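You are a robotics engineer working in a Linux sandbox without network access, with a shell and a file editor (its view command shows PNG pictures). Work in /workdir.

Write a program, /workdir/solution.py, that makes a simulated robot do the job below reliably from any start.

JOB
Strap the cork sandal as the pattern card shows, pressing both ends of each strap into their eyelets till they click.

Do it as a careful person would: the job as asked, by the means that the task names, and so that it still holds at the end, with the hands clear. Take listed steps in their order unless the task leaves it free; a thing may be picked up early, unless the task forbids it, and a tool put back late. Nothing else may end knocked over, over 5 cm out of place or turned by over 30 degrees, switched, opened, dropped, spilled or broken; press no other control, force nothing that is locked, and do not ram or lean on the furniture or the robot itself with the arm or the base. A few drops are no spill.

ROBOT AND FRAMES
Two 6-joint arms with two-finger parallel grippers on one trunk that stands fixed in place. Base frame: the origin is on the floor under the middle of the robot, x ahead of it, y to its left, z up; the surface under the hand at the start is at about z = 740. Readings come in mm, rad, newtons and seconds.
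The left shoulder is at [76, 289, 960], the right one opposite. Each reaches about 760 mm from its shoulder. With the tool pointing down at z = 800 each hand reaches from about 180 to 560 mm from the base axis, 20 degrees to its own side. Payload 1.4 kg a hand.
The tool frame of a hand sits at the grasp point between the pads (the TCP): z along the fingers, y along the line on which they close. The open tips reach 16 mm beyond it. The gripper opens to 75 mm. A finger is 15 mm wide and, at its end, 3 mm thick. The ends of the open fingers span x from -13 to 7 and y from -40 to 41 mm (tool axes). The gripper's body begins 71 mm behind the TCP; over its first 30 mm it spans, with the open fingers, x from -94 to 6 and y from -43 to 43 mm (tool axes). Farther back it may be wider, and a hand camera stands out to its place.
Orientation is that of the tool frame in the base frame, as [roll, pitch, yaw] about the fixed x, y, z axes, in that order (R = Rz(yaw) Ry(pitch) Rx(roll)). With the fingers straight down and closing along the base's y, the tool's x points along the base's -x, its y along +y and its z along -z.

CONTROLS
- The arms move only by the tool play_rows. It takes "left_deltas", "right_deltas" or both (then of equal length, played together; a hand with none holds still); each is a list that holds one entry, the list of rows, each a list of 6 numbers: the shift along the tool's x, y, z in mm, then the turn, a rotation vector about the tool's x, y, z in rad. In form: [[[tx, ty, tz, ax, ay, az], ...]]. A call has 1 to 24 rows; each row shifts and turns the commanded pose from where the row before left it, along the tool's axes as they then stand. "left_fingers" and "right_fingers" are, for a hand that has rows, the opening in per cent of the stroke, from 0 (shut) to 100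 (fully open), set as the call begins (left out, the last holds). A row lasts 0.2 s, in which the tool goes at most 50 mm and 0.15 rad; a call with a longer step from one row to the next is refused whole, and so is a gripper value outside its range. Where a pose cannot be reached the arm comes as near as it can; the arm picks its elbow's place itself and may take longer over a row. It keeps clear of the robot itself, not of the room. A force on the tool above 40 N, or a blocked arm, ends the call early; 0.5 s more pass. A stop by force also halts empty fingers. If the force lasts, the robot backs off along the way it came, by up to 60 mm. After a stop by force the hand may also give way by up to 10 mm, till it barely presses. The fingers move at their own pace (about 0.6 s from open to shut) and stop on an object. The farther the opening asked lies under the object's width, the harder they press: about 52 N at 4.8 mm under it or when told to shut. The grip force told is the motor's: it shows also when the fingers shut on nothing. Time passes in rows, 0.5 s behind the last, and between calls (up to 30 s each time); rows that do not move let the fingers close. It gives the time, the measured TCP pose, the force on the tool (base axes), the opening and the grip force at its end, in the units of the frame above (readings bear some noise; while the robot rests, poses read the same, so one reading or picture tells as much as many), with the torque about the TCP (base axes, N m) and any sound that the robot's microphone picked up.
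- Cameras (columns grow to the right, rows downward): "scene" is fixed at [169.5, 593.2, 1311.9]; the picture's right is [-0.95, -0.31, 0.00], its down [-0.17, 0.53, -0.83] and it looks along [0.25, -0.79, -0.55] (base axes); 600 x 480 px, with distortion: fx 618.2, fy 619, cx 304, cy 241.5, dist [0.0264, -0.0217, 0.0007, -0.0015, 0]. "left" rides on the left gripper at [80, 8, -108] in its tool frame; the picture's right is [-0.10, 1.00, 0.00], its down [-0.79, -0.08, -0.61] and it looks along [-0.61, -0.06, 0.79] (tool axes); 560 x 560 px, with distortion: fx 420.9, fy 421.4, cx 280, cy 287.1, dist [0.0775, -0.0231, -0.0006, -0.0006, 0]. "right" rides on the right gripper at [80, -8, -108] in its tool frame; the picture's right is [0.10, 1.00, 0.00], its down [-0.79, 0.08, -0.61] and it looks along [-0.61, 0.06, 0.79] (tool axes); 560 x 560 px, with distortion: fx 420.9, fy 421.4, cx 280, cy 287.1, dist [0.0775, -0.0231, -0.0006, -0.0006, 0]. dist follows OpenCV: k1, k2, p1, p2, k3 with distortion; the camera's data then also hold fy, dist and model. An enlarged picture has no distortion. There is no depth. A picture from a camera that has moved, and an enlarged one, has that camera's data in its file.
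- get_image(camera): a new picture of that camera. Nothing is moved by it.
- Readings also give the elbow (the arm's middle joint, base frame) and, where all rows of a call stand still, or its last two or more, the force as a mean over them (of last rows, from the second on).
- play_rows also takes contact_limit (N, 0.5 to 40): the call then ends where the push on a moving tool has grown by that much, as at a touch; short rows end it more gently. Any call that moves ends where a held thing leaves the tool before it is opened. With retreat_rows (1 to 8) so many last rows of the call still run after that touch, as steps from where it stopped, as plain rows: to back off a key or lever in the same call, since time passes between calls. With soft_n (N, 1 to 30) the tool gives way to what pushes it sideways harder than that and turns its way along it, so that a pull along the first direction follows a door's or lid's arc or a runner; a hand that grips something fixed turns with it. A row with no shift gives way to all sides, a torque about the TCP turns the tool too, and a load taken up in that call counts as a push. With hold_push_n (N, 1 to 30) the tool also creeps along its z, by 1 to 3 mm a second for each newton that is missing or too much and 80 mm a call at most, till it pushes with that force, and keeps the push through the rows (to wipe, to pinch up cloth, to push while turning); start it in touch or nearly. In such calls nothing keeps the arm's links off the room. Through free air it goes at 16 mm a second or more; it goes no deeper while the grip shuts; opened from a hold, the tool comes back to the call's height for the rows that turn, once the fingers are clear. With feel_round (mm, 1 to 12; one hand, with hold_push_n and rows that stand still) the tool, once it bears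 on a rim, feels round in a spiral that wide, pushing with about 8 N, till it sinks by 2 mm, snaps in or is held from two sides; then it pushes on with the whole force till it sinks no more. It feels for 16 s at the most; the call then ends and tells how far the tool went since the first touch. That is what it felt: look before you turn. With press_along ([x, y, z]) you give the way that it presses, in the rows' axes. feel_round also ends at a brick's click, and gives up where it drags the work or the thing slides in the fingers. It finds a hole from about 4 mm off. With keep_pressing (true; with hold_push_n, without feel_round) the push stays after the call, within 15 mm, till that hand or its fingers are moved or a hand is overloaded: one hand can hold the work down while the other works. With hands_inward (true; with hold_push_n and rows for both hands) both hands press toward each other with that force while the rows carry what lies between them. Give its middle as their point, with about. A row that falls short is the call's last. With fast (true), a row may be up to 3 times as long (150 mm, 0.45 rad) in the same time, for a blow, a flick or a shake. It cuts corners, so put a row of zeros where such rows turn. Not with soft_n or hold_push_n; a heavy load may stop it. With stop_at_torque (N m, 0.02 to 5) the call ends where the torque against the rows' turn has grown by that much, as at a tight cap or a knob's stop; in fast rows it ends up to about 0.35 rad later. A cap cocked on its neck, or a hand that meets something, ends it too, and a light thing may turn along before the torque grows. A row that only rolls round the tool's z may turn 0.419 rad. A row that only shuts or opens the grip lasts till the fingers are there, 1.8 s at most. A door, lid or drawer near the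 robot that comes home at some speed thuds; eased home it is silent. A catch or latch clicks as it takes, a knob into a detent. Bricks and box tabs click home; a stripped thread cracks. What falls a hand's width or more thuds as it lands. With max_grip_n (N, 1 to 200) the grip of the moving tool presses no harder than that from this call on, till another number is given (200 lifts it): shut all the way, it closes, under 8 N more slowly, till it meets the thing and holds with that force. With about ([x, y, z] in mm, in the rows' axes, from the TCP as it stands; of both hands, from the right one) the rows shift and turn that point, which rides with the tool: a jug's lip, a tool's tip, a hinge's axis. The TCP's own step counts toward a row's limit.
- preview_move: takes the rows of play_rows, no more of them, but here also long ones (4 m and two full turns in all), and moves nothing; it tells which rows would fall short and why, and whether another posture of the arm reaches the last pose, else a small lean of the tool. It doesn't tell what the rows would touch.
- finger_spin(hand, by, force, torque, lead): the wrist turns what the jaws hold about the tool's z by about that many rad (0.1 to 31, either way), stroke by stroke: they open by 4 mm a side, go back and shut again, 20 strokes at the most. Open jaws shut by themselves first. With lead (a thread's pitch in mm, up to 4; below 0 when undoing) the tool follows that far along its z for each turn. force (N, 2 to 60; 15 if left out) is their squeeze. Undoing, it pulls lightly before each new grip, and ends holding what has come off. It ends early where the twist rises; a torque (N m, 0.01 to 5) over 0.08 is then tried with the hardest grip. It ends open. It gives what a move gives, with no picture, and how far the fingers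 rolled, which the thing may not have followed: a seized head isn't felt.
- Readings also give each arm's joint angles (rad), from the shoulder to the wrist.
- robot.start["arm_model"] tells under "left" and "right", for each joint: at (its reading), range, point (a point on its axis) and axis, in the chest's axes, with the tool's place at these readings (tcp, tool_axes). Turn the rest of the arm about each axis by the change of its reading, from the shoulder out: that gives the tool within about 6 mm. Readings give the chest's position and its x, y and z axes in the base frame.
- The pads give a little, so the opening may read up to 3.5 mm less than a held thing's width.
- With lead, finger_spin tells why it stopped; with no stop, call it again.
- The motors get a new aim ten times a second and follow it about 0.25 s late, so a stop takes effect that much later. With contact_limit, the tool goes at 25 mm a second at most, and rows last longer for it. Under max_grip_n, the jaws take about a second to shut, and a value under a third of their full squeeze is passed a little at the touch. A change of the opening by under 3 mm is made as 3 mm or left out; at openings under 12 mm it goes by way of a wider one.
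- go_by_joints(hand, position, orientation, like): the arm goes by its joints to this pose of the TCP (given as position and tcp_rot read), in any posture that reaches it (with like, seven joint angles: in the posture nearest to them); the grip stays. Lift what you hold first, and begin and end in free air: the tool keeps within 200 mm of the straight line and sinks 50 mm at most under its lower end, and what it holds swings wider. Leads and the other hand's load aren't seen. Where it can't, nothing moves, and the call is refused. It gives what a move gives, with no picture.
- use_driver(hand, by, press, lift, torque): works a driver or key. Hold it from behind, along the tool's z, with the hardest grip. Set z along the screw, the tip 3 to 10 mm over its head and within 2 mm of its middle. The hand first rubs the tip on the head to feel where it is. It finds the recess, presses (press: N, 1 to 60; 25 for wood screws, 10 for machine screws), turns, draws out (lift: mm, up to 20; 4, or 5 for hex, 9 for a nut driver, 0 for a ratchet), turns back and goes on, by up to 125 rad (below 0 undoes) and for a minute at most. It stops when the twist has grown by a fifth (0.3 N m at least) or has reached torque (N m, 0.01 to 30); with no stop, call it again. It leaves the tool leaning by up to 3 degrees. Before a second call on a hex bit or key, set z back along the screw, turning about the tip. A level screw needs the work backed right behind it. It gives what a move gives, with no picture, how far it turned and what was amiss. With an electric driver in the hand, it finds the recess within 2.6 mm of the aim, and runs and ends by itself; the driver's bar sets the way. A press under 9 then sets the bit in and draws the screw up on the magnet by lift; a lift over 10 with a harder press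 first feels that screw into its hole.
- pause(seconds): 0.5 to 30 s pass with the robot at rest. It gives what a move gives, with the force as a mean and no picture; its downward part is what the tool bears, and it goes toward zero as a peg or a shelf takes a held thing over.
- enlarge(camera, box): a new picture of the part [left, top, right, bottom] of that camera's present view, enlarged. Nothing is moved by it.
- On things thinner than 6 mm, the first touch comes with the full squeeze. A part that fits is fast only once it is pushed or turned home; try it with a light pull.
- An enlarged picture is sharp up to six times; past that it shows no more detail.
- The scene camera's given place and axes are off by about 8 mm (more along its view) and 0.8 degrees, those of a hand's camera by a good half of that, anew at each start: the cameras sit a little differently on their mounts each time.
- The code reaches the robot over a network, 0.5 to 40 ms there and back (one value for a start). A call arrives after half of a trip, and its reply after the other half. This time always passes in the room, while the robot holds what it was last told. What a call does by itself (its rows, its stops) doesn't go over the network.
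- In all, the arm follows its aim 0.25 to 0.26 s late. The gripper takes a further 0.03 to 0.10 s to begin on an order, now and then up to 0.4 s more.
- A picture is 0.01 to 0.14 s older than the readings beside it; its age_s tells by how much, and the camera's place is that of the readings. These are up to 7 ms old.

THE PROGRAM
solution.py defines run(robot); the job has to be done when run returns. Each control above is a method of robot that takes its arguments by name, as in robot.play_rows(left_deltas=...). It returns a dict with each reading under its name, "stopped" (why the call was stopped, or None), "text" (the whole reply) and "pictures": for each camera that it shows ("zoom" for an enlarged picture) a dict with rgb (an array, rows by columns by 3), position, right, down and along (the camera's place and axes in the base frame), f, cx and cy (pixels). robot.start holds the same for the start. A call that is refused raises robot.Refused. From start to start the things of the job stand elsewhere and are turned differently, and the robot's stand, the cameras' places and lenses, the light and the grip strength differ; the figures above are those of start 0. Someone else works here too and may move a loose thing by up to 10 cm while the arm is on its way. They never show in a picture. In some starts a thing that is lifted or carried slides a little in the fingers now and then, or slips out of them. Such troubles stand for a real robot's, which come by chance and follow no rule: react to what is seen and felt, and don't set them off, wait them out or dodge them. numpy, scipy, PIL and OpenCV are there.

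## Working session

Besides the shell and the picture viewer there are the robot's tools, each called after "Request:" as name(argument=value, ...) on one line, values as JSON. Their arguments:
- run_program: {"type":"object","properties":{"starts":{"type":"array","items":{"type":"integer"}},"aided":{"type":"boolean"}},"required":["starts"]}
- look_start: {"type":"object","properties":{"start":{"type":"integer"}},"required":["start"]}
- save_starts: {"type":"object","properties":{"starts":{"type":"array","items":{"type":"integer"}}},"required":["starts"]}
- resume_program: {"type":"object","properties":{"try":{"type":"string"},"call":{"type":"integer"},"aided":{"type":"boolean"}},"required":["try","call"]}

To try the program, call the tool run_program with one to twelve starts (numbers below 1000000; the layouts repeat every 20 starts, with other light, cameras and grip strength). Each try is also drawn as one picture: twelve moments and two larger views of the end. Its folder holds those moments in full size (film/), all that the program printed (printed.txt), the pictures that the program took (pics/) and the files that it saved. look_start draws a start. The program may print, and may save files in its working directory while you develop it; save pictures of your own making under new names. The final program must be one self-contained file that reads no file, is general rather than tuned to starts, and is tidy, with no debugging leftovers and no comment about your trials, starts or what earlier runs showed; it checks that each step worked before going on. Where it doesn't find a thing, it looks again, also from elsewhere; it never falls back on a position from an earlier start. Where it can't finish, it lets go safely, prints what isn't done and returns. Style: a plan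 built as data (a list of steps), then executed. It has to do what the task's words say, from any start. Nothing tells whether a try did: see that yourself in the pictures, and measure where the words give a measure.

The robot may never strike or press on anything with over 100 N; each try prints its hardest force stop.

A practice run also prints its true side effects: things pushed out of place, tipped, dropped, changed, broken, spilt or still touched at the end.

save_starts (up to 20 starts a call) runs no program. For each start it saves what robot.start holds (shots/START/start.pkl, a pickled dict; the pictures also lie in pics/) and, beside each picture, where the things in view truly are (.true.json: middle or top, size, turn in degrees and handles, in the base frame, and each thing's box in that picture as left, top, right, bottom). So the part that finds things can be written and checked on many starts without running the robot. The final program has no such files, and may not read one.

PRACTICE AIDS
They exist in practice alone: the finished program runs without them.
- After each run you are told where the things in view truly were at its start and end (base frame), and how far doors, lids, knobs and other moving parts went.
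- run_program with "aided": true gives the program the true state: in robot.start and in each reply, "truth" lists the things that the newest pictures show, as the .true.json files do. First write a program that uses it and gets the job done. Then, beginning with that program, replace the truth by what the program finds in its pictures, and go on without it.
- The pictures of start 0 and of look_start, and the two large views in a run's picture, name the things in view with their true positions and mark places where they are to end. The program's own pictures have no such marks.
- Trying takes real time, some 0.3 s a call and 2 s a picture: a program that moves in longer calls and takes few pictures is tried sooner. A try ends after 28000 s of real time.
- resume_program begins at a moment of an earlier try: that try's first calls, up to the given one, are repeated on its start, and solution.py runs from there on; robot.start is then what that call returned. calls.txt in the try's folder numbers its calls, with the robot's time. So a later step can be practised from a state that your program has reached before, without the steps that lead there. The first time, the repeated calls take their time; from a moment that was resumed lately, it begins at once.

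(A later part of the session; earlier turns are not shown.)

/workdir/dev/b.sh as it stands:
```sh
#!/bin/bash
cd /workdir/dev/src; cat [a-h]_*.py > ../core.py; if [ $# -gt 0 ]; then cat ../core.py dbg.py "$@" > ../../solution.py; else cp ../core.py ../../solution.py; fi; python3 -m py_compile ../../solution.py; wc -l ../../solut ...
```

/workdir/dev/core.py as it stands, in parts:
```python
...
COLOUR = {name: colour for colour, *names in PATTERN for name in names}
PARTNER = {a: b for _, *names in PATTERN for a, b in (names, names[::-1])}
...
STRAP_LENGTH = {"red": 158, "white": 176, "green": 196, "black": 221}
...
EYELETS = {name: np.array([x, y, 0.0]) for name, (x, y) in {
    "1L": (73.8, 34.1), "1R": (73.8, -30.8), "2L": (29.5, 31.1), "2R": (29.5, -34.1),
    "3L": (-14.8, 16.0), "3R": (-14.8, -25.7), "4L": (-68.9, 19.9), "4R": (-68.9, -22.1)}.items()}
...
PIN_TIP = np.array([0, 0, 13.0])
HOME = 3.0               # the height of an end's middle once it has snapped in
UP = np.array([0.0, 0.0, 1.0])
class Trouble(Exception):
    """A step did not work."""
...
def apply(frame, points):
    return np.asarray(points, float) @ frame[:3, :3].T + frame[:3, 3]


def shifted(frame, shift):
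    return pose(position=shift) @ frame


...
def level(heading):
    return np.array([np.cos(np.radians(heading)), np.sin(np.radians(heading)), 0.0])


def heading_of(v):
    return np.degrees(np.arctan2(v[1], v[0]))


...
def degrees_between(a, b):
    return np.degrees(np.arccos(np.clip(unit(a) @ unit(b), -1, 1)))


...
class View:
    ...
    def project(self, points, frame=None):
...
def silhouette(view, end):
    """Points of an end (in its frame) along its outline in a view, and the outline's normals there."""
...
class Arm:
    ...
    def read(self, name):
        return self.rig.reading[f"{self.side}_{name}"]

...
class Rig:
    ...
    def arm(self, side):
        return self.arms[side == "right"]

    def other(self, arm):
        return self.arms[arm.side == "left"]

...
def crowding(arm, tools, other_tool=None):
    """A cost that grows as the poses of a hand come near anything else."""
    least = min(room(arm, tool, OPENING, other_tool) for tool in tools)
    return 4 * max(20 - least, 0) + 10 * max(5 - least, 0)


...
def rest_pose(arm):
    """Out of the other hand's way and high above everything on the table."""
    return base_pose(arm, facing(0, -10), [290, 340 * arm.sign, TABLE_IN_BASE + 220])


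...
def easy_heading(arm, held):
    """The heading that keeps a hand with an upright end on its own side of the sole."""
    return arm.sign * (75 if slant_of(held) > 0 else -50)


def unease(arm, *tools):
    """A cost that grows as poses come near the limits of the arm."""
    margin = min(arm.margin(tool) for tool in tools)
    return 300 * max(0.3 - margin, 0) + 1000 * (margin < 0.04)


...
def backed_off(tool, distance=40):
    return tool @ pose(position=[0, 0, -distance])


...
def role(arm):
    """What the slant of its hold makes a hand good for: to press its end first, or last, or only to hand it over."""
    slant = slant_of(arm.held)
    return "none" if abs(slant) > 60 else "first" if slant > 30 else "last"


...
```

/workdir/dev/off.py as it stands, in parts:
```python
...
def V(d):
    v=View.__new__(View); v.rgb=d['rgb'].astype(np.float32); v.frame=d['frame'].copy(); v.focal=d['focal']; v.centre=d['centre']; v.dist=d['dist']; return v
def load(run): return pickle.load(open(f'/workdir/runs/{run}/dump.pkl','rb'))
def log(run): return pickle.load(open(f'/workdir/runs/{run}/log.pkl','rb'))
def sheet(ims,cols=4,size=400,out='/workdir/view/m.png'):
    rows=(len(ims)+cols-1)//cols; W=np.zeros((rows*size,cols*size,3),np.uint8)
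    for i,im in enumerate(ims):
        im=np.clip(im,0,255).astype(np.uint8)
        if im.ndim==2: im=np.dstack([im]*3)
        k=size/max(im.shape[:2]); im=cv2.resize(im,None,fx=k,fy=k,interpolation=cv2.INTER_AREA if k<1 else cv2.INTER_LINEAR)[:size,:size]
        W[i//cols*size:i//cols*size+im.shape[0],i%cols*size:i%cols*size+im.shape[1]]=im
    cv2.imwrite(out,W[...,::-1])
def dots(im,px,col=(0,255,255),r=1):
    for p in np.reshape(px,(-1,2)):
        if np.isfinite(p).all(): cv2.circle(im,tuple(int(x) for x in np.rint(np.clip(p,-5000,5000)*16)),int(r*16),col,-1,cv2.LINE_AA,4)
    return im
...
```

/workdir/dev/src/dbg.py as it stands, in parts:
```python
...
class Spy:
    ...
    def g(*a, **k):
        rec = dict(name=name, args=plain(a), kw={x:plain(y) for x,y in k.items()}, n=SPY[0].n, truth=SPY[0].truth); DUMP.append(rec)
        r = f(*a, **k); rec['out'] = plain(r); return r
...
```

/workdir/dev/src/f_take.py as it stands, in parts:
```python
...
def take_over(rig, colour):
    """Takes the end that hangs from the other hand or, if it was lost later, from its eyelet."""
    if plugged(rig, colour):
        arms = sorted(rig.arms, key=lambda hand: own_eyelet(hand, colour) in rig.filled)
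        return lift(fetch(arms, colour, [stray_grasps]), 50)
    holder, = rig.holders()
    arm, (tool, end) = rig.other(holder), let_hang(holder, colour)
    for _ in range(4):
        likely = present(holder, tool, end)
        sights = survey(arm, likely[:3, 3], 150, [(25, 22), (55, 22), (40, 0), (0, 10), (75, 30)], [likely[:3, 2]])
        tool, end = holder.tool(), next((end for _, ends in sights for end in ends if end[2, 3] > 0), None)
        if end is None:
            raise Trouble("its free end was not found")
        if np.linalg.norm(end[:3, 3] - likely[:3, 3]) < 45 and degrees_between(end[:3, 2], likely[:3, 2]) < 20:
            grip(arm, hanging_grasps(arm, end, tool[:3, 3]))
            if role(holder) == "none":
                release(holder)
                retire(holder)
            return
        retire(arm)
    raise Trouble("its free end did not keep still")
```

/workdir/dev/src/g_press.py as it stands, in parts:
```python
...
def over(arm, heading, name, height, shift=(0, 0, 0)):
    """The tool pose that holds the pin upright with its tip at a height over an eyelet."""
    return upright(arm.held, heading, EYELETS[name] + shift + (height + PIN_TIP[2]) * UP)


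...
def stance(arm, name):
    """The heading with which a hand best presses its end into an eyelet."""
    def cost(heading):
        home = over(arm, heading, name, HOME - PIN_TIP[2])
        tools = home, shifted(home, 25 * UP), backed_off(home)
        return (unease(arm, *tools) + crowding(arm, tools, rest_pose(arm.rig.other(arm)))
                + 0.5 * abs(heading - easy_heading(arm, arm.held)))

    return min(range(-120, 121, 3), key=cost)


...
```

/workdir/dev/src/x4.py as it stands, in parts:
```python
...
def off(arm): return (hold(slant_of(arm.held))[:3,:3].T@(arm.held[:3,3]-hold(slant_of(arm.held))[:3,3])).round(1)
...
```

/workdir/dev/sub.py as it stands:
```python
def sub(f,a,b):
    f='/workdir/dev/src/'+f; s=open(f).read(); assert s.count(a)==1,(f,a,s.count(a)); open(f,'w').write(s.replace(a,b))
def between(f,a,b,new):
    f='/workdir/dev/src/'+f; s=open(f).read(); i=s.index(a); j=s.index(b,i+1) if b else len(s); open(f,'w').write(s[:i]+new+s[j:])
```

```bash
cd /workdir; cat dev/res.py; python3 - <<'E'
exec(open('/workdir/dev/sub.py').read())
sub('g_press.py','''    """The heading with which a hand best presses its end into an eyelet."""
    def cost(heading):
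        home = over(arm, heading, name, HOME - PIN_TIP[2])
        tools = home, shifted(home, 25 * UP), backed_off(home)
        return (unease(arm, *tools) + crowding(arm, tools, rest_pose(arm.rig.other(arm)))
                + 0.5 * abs(heading - easy_heading(arm, arm.held)))

''','''    """The heading with which a hand best presses its end into an eyelet; a short cord can't wrap far round it."""
    def cost(heading):
        home = over(arm, heading, name, HOME - PIN_TIP[2])
        tools = home, shifted(home, 25 * UP), backed_off(home)
        wrap = degrees_between(level(heading), span) * (role(arm) == "last")
        return (unease(arm, *tools) + crowding(arm, tools, rest_pose(arm.rig.other(arm)))
                + 0.5 * abs(heading - easy_heading(arm, arm.held)) + 1.5 * max(wrap - 0.67 * slack, 0))

    span = EYELETS[PARTNER[name]] - EYELETS[name]
    slack = STRAP_LENGTH[COLOUR[name]] - np.linalg.norm(span)
''')
E
```

```text
"""usage: res.py run call_of_state 'faults' ['stop expr']  -> builds a solution that resumes with the saved rig state"""
import sys,pickle,base64,zlib,subprocess
exec(open('/workdir/dev/off.py').read())
run_,n,faults=sys.argv[1],int(sys.argv[2]),sys.argv[3]; stop=sys.argv[4] if len(sys.argv)>4 else 'None'
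D=load(run_); L=log(run_)
st=[d for d in D if d['name']=='state' and d['n']==n][-1]
start=dict(L[0][2]); start['pictures']={k:{**p,'rgb':np.zeros(p['rgb'].shape,np.uint8)} for k,p in start['pictures'].items()}
last=[o for nm,k,o in L[1:n+1] if 'left_position' in o and nm!='preview_move'][-1]
for a in st['arms'].values():
    for v,_,_ in a['tip_sights']: v['rgb']=v['rgb'][:1,:1]
blob=base64.b64encode(zlib.compress(pickle.dumps((start,last,st),protocol=4))).decode()
open('/workdir/dev/src/x5.py','w').write('''
import base64,zlib
START,LAST,ST=pickle.loads(zlib.decompress(base64.b64decode(%r)))
FAULTS=%s
STOP=%s
_Rig=Rig
def V(d):
    v=View.__new__(View); v.rgb=d['rgb'].astype(np.float32); v.frame=d['frame'].copy(); v.focal=d['focal']; v.centre=d['centre']; v.dist=d['dist']; return v
class Rig(_Rig):
    def __init__(s,robot):
        robot.start=START; LOG[0]=('start',{},START); _Rig.__init__(s,robot); s.reading=LAST; s.located=True; s.filled=set(ST['filled']); RIG[0]=s
        for a in s.arms:
            a.__dict__.update(ST['arms'][a.side]); a.calibrated=True; a.tip_sights=[(V(v),p,q) for v,p,q in a.tip_sights]
        if not s.holders() and min(a.gap() for a in s.arms)<8: regroup(s)
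    def play(s,rows,openings=None):
        if FAULTS and FAULTS[0][0](s,SPY[0].n):
            _,side=FAULTS.pop(0); tr('FAULT',side,SPY[0].n)
            for f in (40,0): s.robot.play_rows(**{side+'_deltas':[[[0]*6]*5],side+'_fingers':f})
        _Rig.play(s,rows,openings)
if STOP: PLAN=PLAN[:3+4*STOP]
'''%(blob,faults,stop))
subprocess.run(['/workdir/dev/b.sh','x4.py','x5.py'])
```

```bash
cd /workdir; dev/b.sh >/dev/null; python3 dev/res.py 040_start56 169 "[]" 1
```

```text
1789 ../../solution.py
```

Request:
resume_program(try="runs/040_start56", call=169, aided=true)

```text
start 56: the program ran to its end; ended at 230 s after 38 calls; force stops 0; side effects: none; picture: runs/041_start56/film.png
truly, at the start (base frame, mm): red strap middle [405.0, -178.0, 744.0]; red strap end middle [327.0, -174.0, 746.0], turned -93.0 degrees; red strap end middle [484.0, -182.0, 746.0], turned -93.0 degrees; white strap middle [410.0, 107.0, 744.0]; white strap end middle [331.0, 68.0, 746.0], turned -64.0 degrees; white strap end middle [489.0, 146.0, 746.0], turned -64.0 degrees; green strap middle [395.0, -269.0, 744.0]; green strap end middle [299.0, -291.0, 746.0], turned -77.0 degrees; green strap end middle [490.0, -246.0, 746.0], turned -77.0 degrees; black strap middle [389.0, 28.0, 743.0]; black strap end middle [280.0, 43.0, 746.0], turned -98.0 degrees; black strap end middle [499.0, 13.0, 746.0], turned -98.0 degrees; heel tip middle [296.0, 214.0, 762.0], turned 180.0 degrees; cork sandal sole middle [385.0, -69.0, 760.0], turned 0.0 degrees; heel plate middle [374.0, 214.0, 759.0], turned 180.0 degrees; block heel middle [449.0, 214.0, 764.0], turned 180.0 degrees
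truly, at the end (base frame, mm): red strap middle [440.0, -68.0, 813.0]; red strap end middle [459.0, -34.0, 775.0], turned -166.0 degrees; red strap end middle [416.0, -102.0, 775.0], turned -153.0 degrees; white strap middle [410.0, 107.0, 744.0]; white strap end middle [331.0, 68.0, 746.0], turned -64.0 degrees; white strap end middle [489.0, 146.0, 746.0], turned -64.0 degrees; green strap middle [395.0, -269.0, 744.0]; green strap end middle [299.0, -291.0, 746.0], turned -77.0 degrees; green strap end middle [490.0, -246.0, 746.0], turned -77.0 degrees; black strap middle [389.0, 28.0, 743.0]; black strap end middle [280.0, 43.0, 746.0], turned -98.0 degrees; black strap end middle [499.0, 13.0, 746.0], turned -98.0 degrees; unsoled court shoe middle [375.0, 421.0, 830.0], turned -180.0 degrees; cork filler middle [307.0, 302.0, 759.0], turned -180.0 degrees; heel tip middle [296.0, 214.0, 762.0], turned 180.0 degrees; parts board middle [375.0, 262.0, 752.0], turned -90.0 degrees
All straps are in.
38 calls
```

```bash
cd /workdir; cat runs/041_start56/trace.txt; python3 - <<'E'
import pickle,numpy as np
L=pickle.load(open('runs/041_start56/log.pkl','rb'))
for i in range(1,len(L),2):
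    n,k,o=L[i]
    x=[l for l in o['text'].split('\n') if l.startswith('heard')]
    T=[(t['centre'],t.get('tilt')) for t in o.get('truth') or [] if t['name'] in('red strap end','cork sandal sole')]
    print(i,n[:5],o.get('left_tcp_rot'),x,T)
E
```

```text
  7 1L pred [ 0.6 -1.2 11. ] tip [-0.7 -0.8 10. ] [-0.  1.] [43. 41.] [3 2] ([0.2, -1.1, 10.0], 1)
  13 1L pred [-0.5  1.   2. ] tip [-1.6  0.2  1.9] [-0.  0.] [37. 33.] [3 2] ([-0.8, -0.1, 2.0], 0)
  16 1L pred [-0.4  0.6  2.8] tip [-0.3  0.4  2.7] [-0.  0.] [34. 36.] [3 2] ([0.2, 0.9, 3.0], 0)
  30 press 1L 15 True 13 [-0.5 -0.3 -0.6] [ -2.2  -0.4 -11.1]
38 press the red strap's other end in [] t 230.0 3
1 play_ [-3.096, 0.695, 1.911] [] [([453.0, -36.0, 805.0], 2), ([416.0, -103.0, 776.0], 3), ([386.0, -69.0, 760.0], 0)]
3 play_ [-3.129, 0.689, 1.9] [] [([459.0, -36.0, 795.0], 1), ([416.0, -103.0, 775.0], 2), ([386.0, -69.0, 760.0], 0)]
5 play_ [-3.129, 0.689, 1.9] [] [([459.0, -36.0, 795.0], 1), ([416.0, -103.0, 775.0], 2), ([386.0, -69.0, 760.0], 0)]
7 enlar None [] [([459.0, -36.0, 795.0], 1), ([416.0, -103.0, 775.0], 2), ([386.0, -69.0, 760.0], 0)]
9 play_ [-3.127, 0.704, 1.904] [] [([460.0, -35.0, 787.0], 0), ([416.0, -103.0, 775.0], 2), ([386.0, -69.0, 760.0], 0)]
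11 play_ [-3.117, 0.707, 1.906] [] [([458.0, -35.0, 787.0], 0), ([416.0, -103.0, 775.0], 2), ([386.0, -69.0, 760.0], 0)]
13 enlar None [] [([458.0, -35.0, 787.0], 0), ([416.0, -103.0, 775.0], 2), ([386.0, -69.0, 760.0], 0)]
15 enlar None [] [([459.0, -34.0, 788.0], 0), ([416.0, -103.0, 775.0], 2), ([386.0, -69.0, 760.0], 0)]
17 play_ [-3.118, 0.714, 1.899] [] [([460.0, -34.0, 785.0], 1), ([416.0, -103.0, 775.0], 2), ([386.0, -69.0, 760.0], 0)]
19 play_ [-3.103, 0.703, 1.913] [] [([460.0, -34.0, 782.0], 1), ([416.0, -103.0, 775.0], 2), ([386.0, -69.0, 760.0], 0)]
21 play_ [-3.121, 0.714, 1.91] [] [([459.0, -34.0, 781.0], 1), ([416.0, -103.0, 775.0], 2), ([386.0, -69.0, 760.0], 0)]
23 play_ [-3.119, 0.698, 1.911] [] [([459.0, -34.0, 780.0], 1), ([416.0, -103.0, 775.0], 2), ([386.0, -69.0, 760.0], 0)]
25 play_ [-3.118, 0.695, 1.911] [] [([459.0, -34.0, 779.0], 1), ([416.0, -103.0, 775.0], 2), ([386.0, -69.0, 760.0], 0)]
27 play_ [-3.119, 0.684, 1.908] [] [([459.0, -34.0, 775.0], 0), ([416.0, -102.0, 775.0], 2), ([386.0, -69.0, 760.0], 0)]
29 play_ [-3.126, 0.696, 1.904] [] [([459.0, -34.0, 775.0], 1), ([416.0, -102.0, 775.0], 2), ([386.0, -69.0, 760.0], 0)]
31 play_ [-3.124, 0.71, 1.908] [] [([459.0, -34.0, 775.0], 0), ([416.0, -102.0, 775.0], 2), ([386.0, -69.0, 760.0], 0)]
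33 previ None [] [([459.0, -34.0, 775.0], 0), ([416.0, -102.0, 775.0], 2), ([386.0, -69.0, 760.0], 0)]
35 play_ [-3.135, 0.693, 1.907] [] [([459.0, -34.0, 775.0], 0), ([416.0, -102.0, 775.0], 2), ([386.0, -69.0, 760.0], 0)]
37 previ None [] [([459.0, -34.0, 775.0], 0), ([416.0, -102.0, 775.0], 2), ([386.0, -69.0, 760.0], 0)]
```

```bash
cd /workdir; cat > dev/t62.py <<'E'
import pickle,sys,glob,numpy as np,re
for d in sorted(sum([glob.glob(f'/workdir/runs/{p}*') for p in sys.argv[1:]],[])):
    steps=[(int(m.group(1)),m.group(2),m.group(3)) for m in (re.match(r'(\d+) ([a-z].*?) (\[.*\]) t',l) for l in open(d+'/trace.txt')) if m]
    n=np.diff([0]+[s[0] for s in steps])
    L=pickle.load(open(d+'/log.pkl','rb'))
    moved=[]
    for c in 'red white green black'.split():
        P=[(i,np.array(t['centre'])) for i,(nm,k,o) in enumerate(L) for t in o.get('truth') or [] if t['name']==c+' strap']
        lo=[a[0] for a,b in zip(steps,steps[1:]) if b[1]=='pick up the %s strap'%c]
        P=[p for i,p in P if lo and i<=lo[0]+10]
        if P: moved.append(int(np.linalg.norm(P[-1]-P[0])))
    print(d[-11:],n[3:].tolist(),moved,[re.findall(r"10\.\d, (-?\d+),",s[2]) for s in steps if s[1].startswith('take')])
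E
python3 dev/t62.py 040; cat dev/t54.py; python3 dev/t54.py 040_start56:220:282 white
```

```text
040_start40 [17, 23, 31, 49, 19, 26, 33, 51, 31, 24, 55, 54, 17, 29, 51, 67] [0, 0, 0, 0] [['-46', '45'], ['45', '-40'], ['-44', '45'], ['44', '-46']]
040_start55 [15, 35, 57, 35, 20, 24, 38, 38, 15, 22, 37, 39, 35, 23, 33, 55] [0, 0, 0, 0] [['-40', '45'], ['44', '-40'], ['-42', '45'], ['45', '-49']]
040_start56 [16, 33, 53, 37, 14, 62, 50, 31, 15, 25, 34, 35, 16, 23, 34, 61] [0, 0, 0, 0] [['-40', '45'], ['45', '-41'], ['-43', '45'], ['45', '-48']]
040_start57 [15, 26, 32, 42, 17, 24, 63, 34, 18, 24, 55, 35, 16, 26, 48, 41] [0, 0, 0, 2] [['-46', '45'], ['45', '-40'], ['-44', '45'], ['45', '-47']]
040_start58 [15, 23, 33, 48, 15, 23, 54, 31, 16, 23, 28, 41, 15, 23, 49, 55] [0, 0, 0, 0] [['-46', '45'], ['45', '-40'], ['-42', '45'], ['45', '-47']]
040_start59 [15, 24, 61, 36, 15, 22, 57, 35, 17, 24, 56, 38, 15, 25, 38, 36] [0, 0, 0, 0] [['-46', '45'], ['45', '-40'], ['-43', '45'], ['45', '-46']]
040_start67 [15, 26, 64, 40, 14, 25, 56, 34, 15, 22, 41, 36, 15, 25, 46, 55] [0, 0, 0, 0] [['-46', '45'], ['45', '-40'], ['-42', '45'], ['45', '-47']]
040_start71 [15, 22, 52, 45, 15, 24, 60, 40, 15, 23, 43, 39, 14, 31, 53, 45] [0, 0, 1, 1] [['-46', '45'], ['45', '-40'], ['-44', '45'], ['45', '-46']]
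exec(open('/workdir/dev/off.py').read())
run,lo,hi=sys.argv[1].split(':'); col=sys.argv[2]; ims=[]
def truths(d,run,colour=''):
    c=np.array([t['centre'] for _,_,o in log(run) for t in (o.get('truth') or []) if t['name']=='cork sandal sole'][0])+[0,0,12]
    return [(np.array(t['centre'])-c,t.get('tilt')) for t in d['truth'] if t['name'].endswith(colour+' strap end')]
for d in load(run):
    if d['name']=='find_ends' and int(lo)<=d['n']<=int(hi):
        print(d['n'],len(d['args'][0]),[np.round(p).astype(int).tolist() for p in d['args'][1]],'->',[(e[:3,3].round().tolist(),int(heading_of(e[:3,2])),int(np.degrees(np.arcsin(-e[2,2])))) for e in d['out']],'truth',[(t[0].round().tolist(),t[1]) for t in truths(d,run,col)])
        if not ims or ims[-1][0]!=d['n']: ims.append((d['n'],label(d['args'][0][-1]['rgb'].copy(),str(d['n']))))
sheet([i[1] for i in ims[:16]],4,400)
235 2 [[-122, -27, 41], [-30, 40, 42], [-73, 29, 65], [-65, -50, 77], [-93, -47, 90]] -> [([-29.0, 41.0, 39.0], 17, 29), ([-65.0, -51.0, 75.0], -122, 69)] truth [([-65.0, -52.0, 75.0], 21), ([-16.0, 26.0, 134.0], 1)]
247 2 [[-67, -141, 150], [8, 32, 109]] -> [([9.0, 31.0, 107.0], -79, 45)] truth [([8.0, 29.0, 108.0], 19), ([-79.0, 12.0, 171.0], 2)]
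259 2 [[-62, -21, 77]] -> [([-62.0, -22.0, 74.0], -123, 72)] truth [([-61.0, -24.0, 75.0], 18), ([-16.0, 50.0, 141.0], 3)]
270 2 [[-123, -34, 43], [-61, -69, 77], [-101, -67, 96], [-13, 37, 34], [-80, 15, 70]] -> [([-61.0, -70.0, 75.0], -120, 73)] truth [([-60.0, -70.0, 75.0], 18), ([-16.0, 3.0, 142.0], 3)]
```

```bash
cd /workdir; python3 - <<'E'
exec(open('/workdir/dev/sub.py').read())
sub('f_take.py','''        tool, end = holder.tool(), next((end for _, ends in sights for end in ends if end[2, 3] > 0), None)
        if end is None:
            raise Trouble("its free end was not found")
''','''        ends = next(filter(None, ([end for end in ends if end[2, 3] > 0] for _, ends in sights)), None)
        if not ends:
            raise Trouble("its free end was not found")
        tool, end = holder.tool(), min(ends, key=lambda end: np.linalg.norm(end[:3, 3] - likely[:3, 3]))
''')
E
cat runs/039_start50/trace.txt; cat runs/039_start50/printed.txt; python3 - <<'E'
import pickle,numpy as np
L=pickle.load(open('/workdir/runs/039_start50/log.pkl','rb'))
for i,(n,k,o) in enumerate(L):
    if n=='preview_move' or i==0: continue
    T=[(t['centre'],t.get('tilt'),t.get('yaw')) for t in o.get('truth') or [] if t['name']=='black strap end']
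    print(i,n[:5],[(a[0],len(b[0])) if 'deltas' in a else (a[0],round(b)) for a,b in k.items() if 'delta' in a or 'fing' in a],o.get('right_position'),o.get('right_tcp_rot'),o.get('right_force'),o.get('stopped'),T if n!='play_rows' else '')
E
```

```text
   [28] ['stopped in row 4 (right hand): the force on the tool passed its limit at 44 N (the readings are from after the stop); the commanded pose is now the measured one']
FAILED stopped in row 4 (right hand): the force on the tool passed its limit at 44 N (the readings are from after the stop); the commanded pose is now the measured one
28 take the black strap's other end [] t 908.7 6
FAILED a hand fell short of its pose
36 take the black strap's other end [] t 919.2 7
Could not take the black strap's other end: stopped in row 4 (right hand): the force on the tool passed its limit at 44 N (the readings are from after the stop); the commanded pose is now the measured one
Could not clear the hands: a pose is out of reach
Could not take the black strap's other end: a hand fell short of its pose
Not done: eyelet 4R (black)
54 calls
1 play_ [('l', 4), ('l', 29)] [238.9, -144.0, 837.5] [3.004, 0.813, -1.307] [-2.0, 1.4, 0.3] None 
2 play_ [('l', 6)] [238.9, -144.0, 837.5] [3.004, 0.813, -1.307] [-1.6, 0.3, 0.3] None 
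4 play_ [('l', 15)] [238.9, -143.9, 837.5] [3.004, 0.813, -1.307] [-1.0, -0.1, 0.8] None 
5 play_ [('r', 4), ('r', 29)] [238.0, -142.8, 838.3] [3.014, 0.812, -1.298] [3.1, -1.2, -1.3] None 
6 play_ [('r', 6)] [250.5, -174.2, 871.8] [3.0, 0.826, -1.305] [-3.5, 1.1, -0.1] None 
8 play_ [('r', 19)] [282.5, -336.7, 967.2] [-3.126, 0.148, 3.105] [0.2, 0.7, -1.9] None 
9 play_ [('r', 1), ('r', 100)] [281.9, -336.7, 968.7] [-3.12, 0.15, 3.101] [0.5, 0.1, -1.5] None 
11 play_ [('r', 7)] [231.3, -142.6, 889.0] [-3.126, 0.228, -2.939] [-1.1, -2.3, 0.7] None 
12 get_i [] None None None None [([236.0, -163.0, 750.0], 48, -5.0), ([265.0, -48.0, 775.0], 1, 23.0)]
14 play_ [('r', 1)] [230.8, -143.0, 920.2] [-3.128, 0.23, -2.939] [1.1, -0.1, -3.8] None 
15 play_ [('r', 7)] [267.4, -184.6, 923.7] [2.784, 0.188, -2.428] [-4.7, 0.4, -1.6] None 
16 play_ [('r', 2)] [267.4, -189.2, 884.9] [2.775, 0.184, -2.415] [-0.7, 1.5, 1.7] None 
17 get_i [] None None None None [([236.0, -163.0, 750.0], 48, -5.0), ([265.0, -48.0, 775.0], 1, 23.0)]
18 play_ [('r', 1), ('r', 29)] [266.9, -187.8, 884.7] [2.772, 0.181, -2.412] [-3.9, -0.7, -0.6] None 
20 play_ [('r', 13)] [253.1, -174.2, 805.1] [-3.089, -0.162, 2.557] [-0.8, -0.1, 1.9] None 
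21 enlar [] None None None None [([238.0, -162.0, 749.0], 53, 7.0), ([265.0, -48.0, 775.0], 1, 23.0)]
22 play_ [('r', 5)] [250.7, -168.5, 776.6] [-3.056, -0.216, 2.552] [-2.8, -1.4, 2.1] None 
23 enlar [] None None None None [([240.0, -160.0, 746.0], 75, 41.0), ([265.0, -48.0, 775.0], 1, 23.0)]
24 play_ [('r', 3)] [259.5, -164.6, 762.6] [-2.929, -0.433, 2.676] [-4.2, -1.8, 3.2] None 
25 play_ [('r', 1)] [257.2, -165.5, 762.9] [-2.923, -0.44, 2.676] [3.6, 1.3, -0.9] None 
26 enlar [] None None None None [([239.0, -159.0, 747.0], 97, 129.0), ([265.0, -48.0, 775.0], 1, 23.0)]
27 play_ [('r', 4)] [261.0, -165.0, 783.4] [-2.686, -0.803, 2.656] [11.3, -4.3, 26.2] None 
28 play_ [('r', 4)] [258.3, -167.2, 788.3] [-2.649, -0.818, 2.636] [2.1, -1.1, 8.6] stopped in row 4 (right hand): the force on the tool passed its limit at 44 N (the readings are from after the stop); the commanded pose is now the measured one 
29 play_ [('l', 4), ('l', 29)] [258.3, -167.2, 788.3] [-2.651, -0.82, 2.636] [2.3, -1.2, 9.2] None 
30 play_ [('l', 5)] [258.3, -167.2, 788.3] [-2.651, -0.82, 2.636] [3.1, -0.6, 8.9] None 
32 play_ [('l', 2)] [258.3, -167.2, 788.3] [-2.651, -0.82, 2.636] [2.2, -1.5, 8.7] None 
33 play_ [('r', 4), ('r', 29)] [258.3, -167.2, 788.3] [-2.651, -0.82, 2.636] [3.0, -1.0, 9.3] None 
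34 play_ [('r', 1), ('r', 100)] [255.1, -175.2, 800.3] [-2.555, -0.829, 2.576] [6.5, -8.0, 15.1] None 
36 play_ [('r', 12)] [228.0, -136.6, 869.4] [3.093, 0.302, -2.969] [-0.4, -0.9, 0.2] None 
37 play_ [('l', 4), ('l', 29)] [228.0, -136.5, 869.4] [3.093, 0.302, -2.969] [-0.7, -1.0, 1.9] None 
38 play_ [('l', 5)] [228.1, -136.5, 869.4] [3.093, 0.302, -2.969] [-0.6, -1.0, 0.2] None 
40 play_ [('l', 2)] [228.1, -136.5, 869.4] [3.093, 0.302, -2.969] [-0.8, -1.5, -0.3] None 
41 play_ [('r', 4), ('r', 29)] [228.4, -136.7, 869.3] [3.098, 0.305, -2.967] [-1.6, -1.6, -0.2] None 
42 play_ [('r', 6)] [212.6, -143.6, 917.0] [3.094, 0.304, -2.96] [-0.3, -1.2, -3.0] None 
44 play_ [('r', 1)] [212.8, -143.5, 920.2] [3.094, 0.304, -2.96] [-0.3, -0.6, -3.3] None 
45 play_ [('r', 6)] [280.9, -335.9, 970.6] [-3.117, 0.157, 3.077] [-1.9, 1.5, -1.2] None 
46 play_ [('r', 1)] [280.3, -336.3, 967.6] [-3.124, 0.143, 3.1] [0.9, 0.6, 1.8] None 
47 play_ [('l', 4), ('l', 29)] [280.2, -336.6, 967.2] [-3.124, 0.141, 3.098] [0.4, 0.6, 2.1] None 
48 play_ [('l', 5)] [280.2, -336.6, 967.2] [-3.124, 0.141, 3.098] [-0.1, 1.0, 0.4] None 
50 play_ [('l', 2)] [280.1, -336.6, 967.1] [-3.124, 0.141, 3.098] [-0.2, 0.7, 2.2] None 
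51 play_ [('r', 4), ('r', 29)] [280.1, -336.6, 967.1] [-3.124, 0.141, 3.098] [0.3, 0.5, 0.5] None 
52 play_ [('r', 6)] [268.8, -337.5, 1014.0] [-3.124, 0.139, 3.098] [0.0, 1.0, -2.2] None 
54 play_ [('r', 2)] [279.6, -334.6, 968.0] [-3.124, 0.147, 3.103] [1.5, -0.6, 1.6] None 
```

View /workdir/runs/039_start50/film.png

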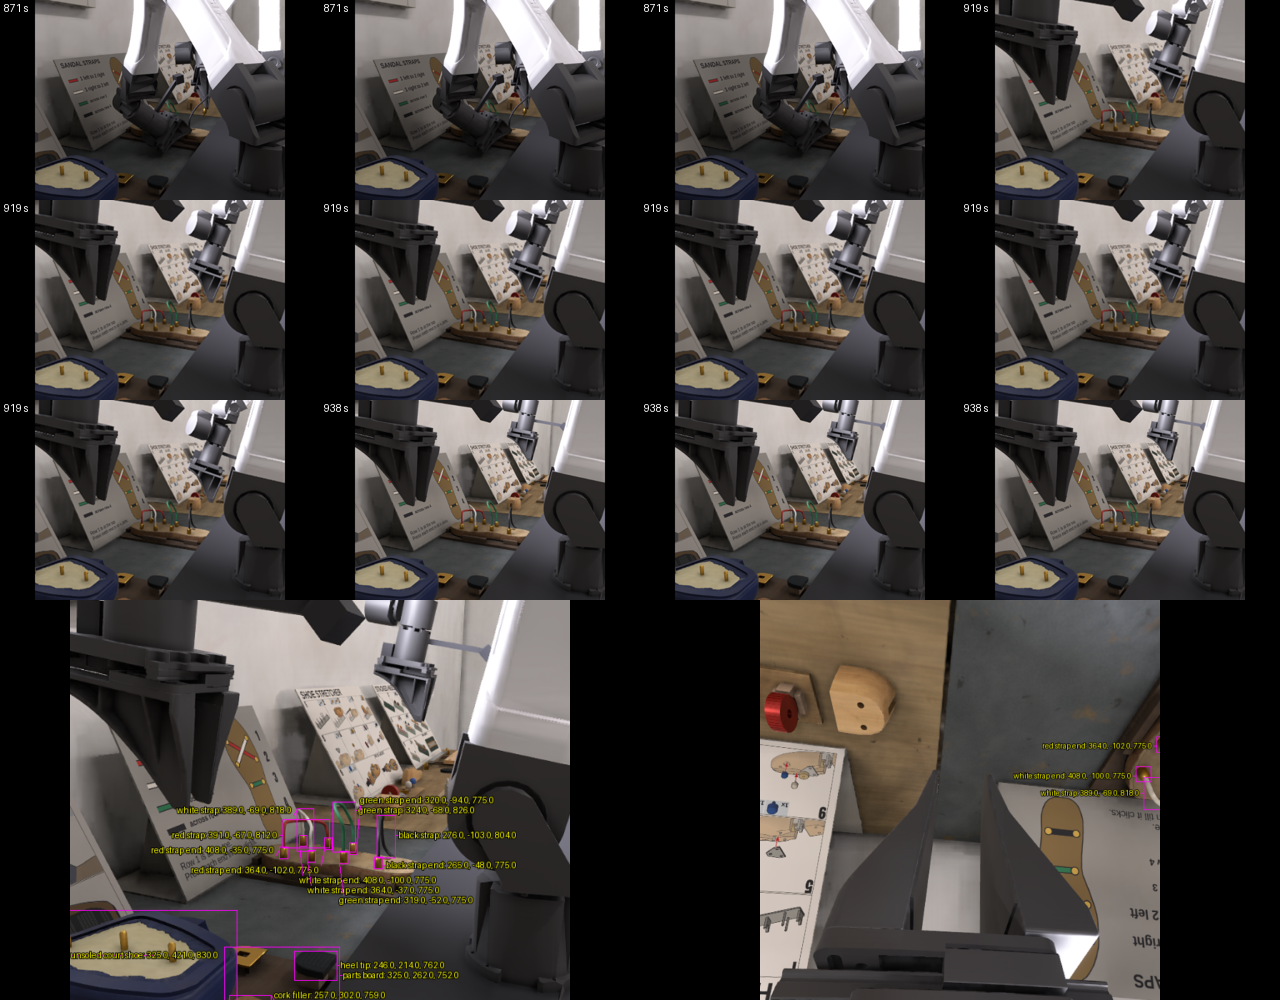

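```bash
cd /workdir; python3 - <<'E'
exec(open('/workdir/dev/off.py').read())
ims=[]
for d in load('039_start50'):
    if d['name']=='find_ends':
        ims+= [v['rgb'] for v in d['args'][0]]
        print(d['n'],[(e[:3,3].round(),round(heading_of(e[:3,2])),round(np.degrees(np.arcsin(-e[2,2])))) for e in d['out']])
    if d['name']=='refit' and len(d['args'][0])==1:
        e=d['out'][0]; print(d['n'],e[:3,3].round(),round(heading_of(e[:3,2])),round(np.degrees(np.arcsin(-e[2,2]))),d['out'][1])
        v=V(d['args'][0][0]); im=v.rgb.copy(); dots(im,v.project(apply(e,silhouette(v,e)[0]))); ims.append(im)
sheet(ims,3,480)
E
```

```text
17 [(array([-98., -95., -22.]), 150, 42)]
21 [-97. -93. -24.] 152 38 60.199999999999996
23 [-94. -91. -28.] 164 25 65.1
26 [-96. -91. -28.] 174 4 53.9
```

View /workdir/view/m.png

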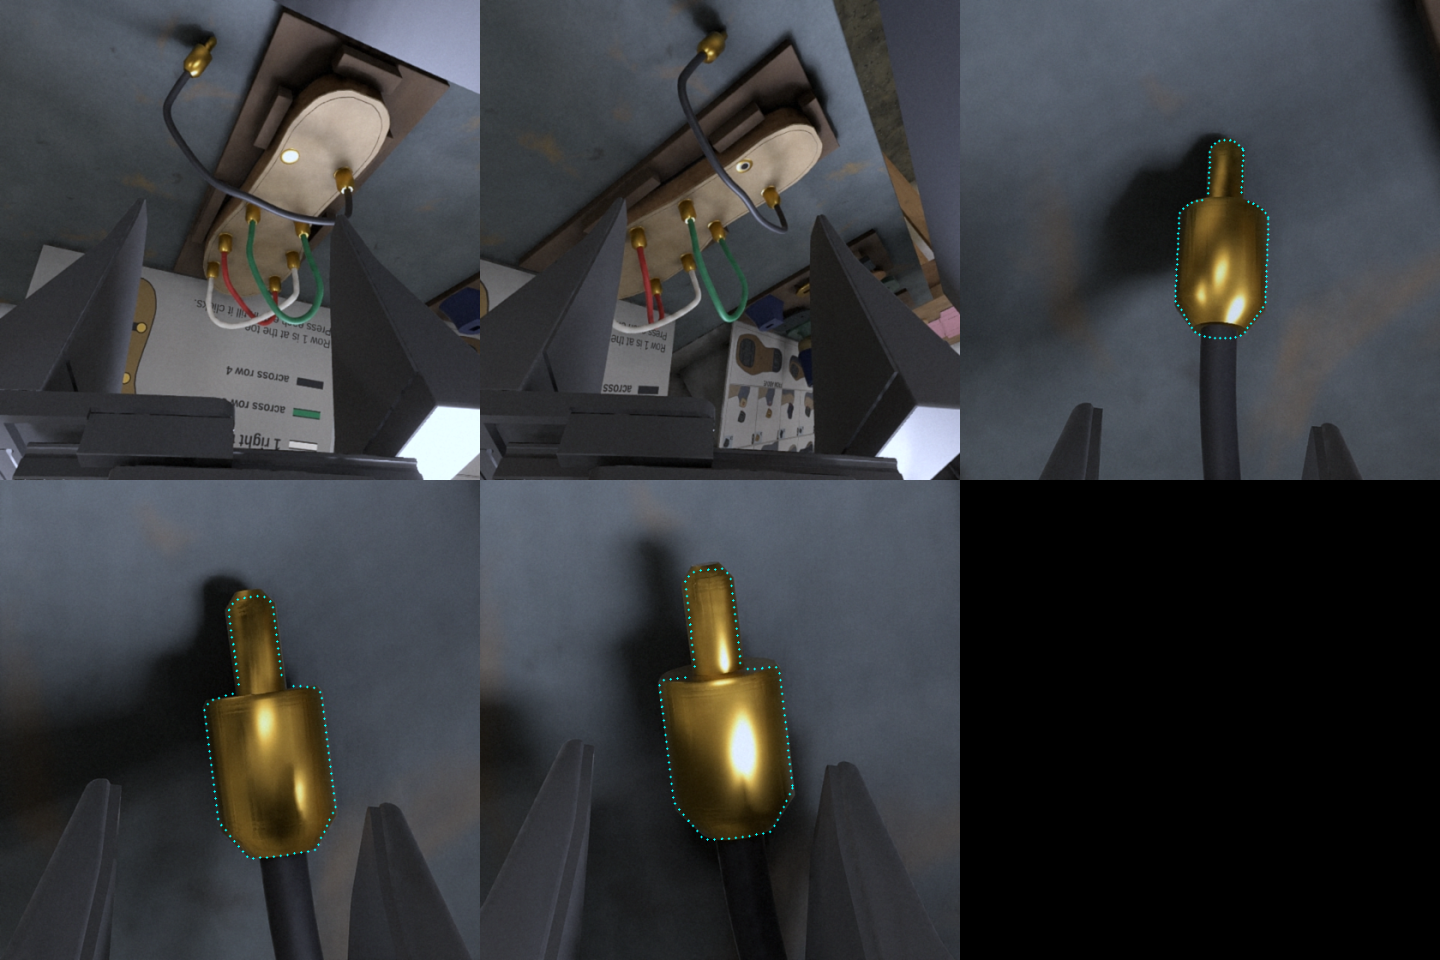

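```bash
cd /workdir; python3 - <<'E'
exec(open('/workdir/dev/off.py').read())
rows=[]
for r in sorted(glob.glob('runs/040*')):
    D=[d for d in load(r[5:]) if d['name']=='refit' and d['args'][2]==0.01]
    groups=[]
    for d in D:
        if groups and d['n']-groups[-1][-1]['n']<7: groups[-1].append(d)
        else: groups.append([d])
    print(r,[(len(g),round(degrees_between(g[0]['args'][1][:3,2],g[-1]['out'][0][:3,2])),round(degrees_between(g[0]['out'][0][:3,2],g[-1]['out'][0][:3,2]))) for g in groups])
E
```

```text
runs/040_start40 [(2, 3, 0), (2, 1, 0), (3, 0, 0), (2, 0, 0), (2, 1, 0), (2, 1, 0), (2, 1, 0), (2, 2, 0)]
runs/040_start55 [(2, 1, 0), (2, 1, 0), (3, 0, 0), (2, 1, 0), (2, 0, 0), (2, 2, 0), (3, 0, 0), (2, 0, 0)]
runs/040_start56 [(2, 1, 0), (2, 1, 0), (2, 0, 0), (2, 1, 0), (2, 1, 0), (2, 0, 0), (2, 0, 0), (2, 2, 0)]
runs/040_start57 [(2, 1, 0), (2, 3, 0), (2, 0, 0), (2, 1, 0), (2, 1, 1), (2, 1, 1), (2, 1, 0), (2, 1, 1)]
runs/040_start58 [(2, 1, 0), (2, 12, 2), (2, 0, 0), (2, 2, 0), (2, 1, 1), (2, 2, 1), (2, 0, 0), (2, 1, 0)]
runs/040_start59 [(2, 0, 0), (2, 1, 1), (2, 0, 0), (2, 3, 1), (2, 1, 1), (2, 2, 1), (2, 0, 0), (2, 2, 1)]
runs/040_start67 [(2, 1, 0), (2, 1, 0), (2, 1, 0), (2, 1, 0), (2, 1, 0), (2, 1, 0), (2, 0, 0), (2, 1, 0)]
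runs/040_start71 [(2, 1, 0), (2, 1, 0), (2, 1, 0), (2, 1, 0), (2, 0, 0), (2, 0, 0), (2, 0, 1), (2, 3, 1)]
```

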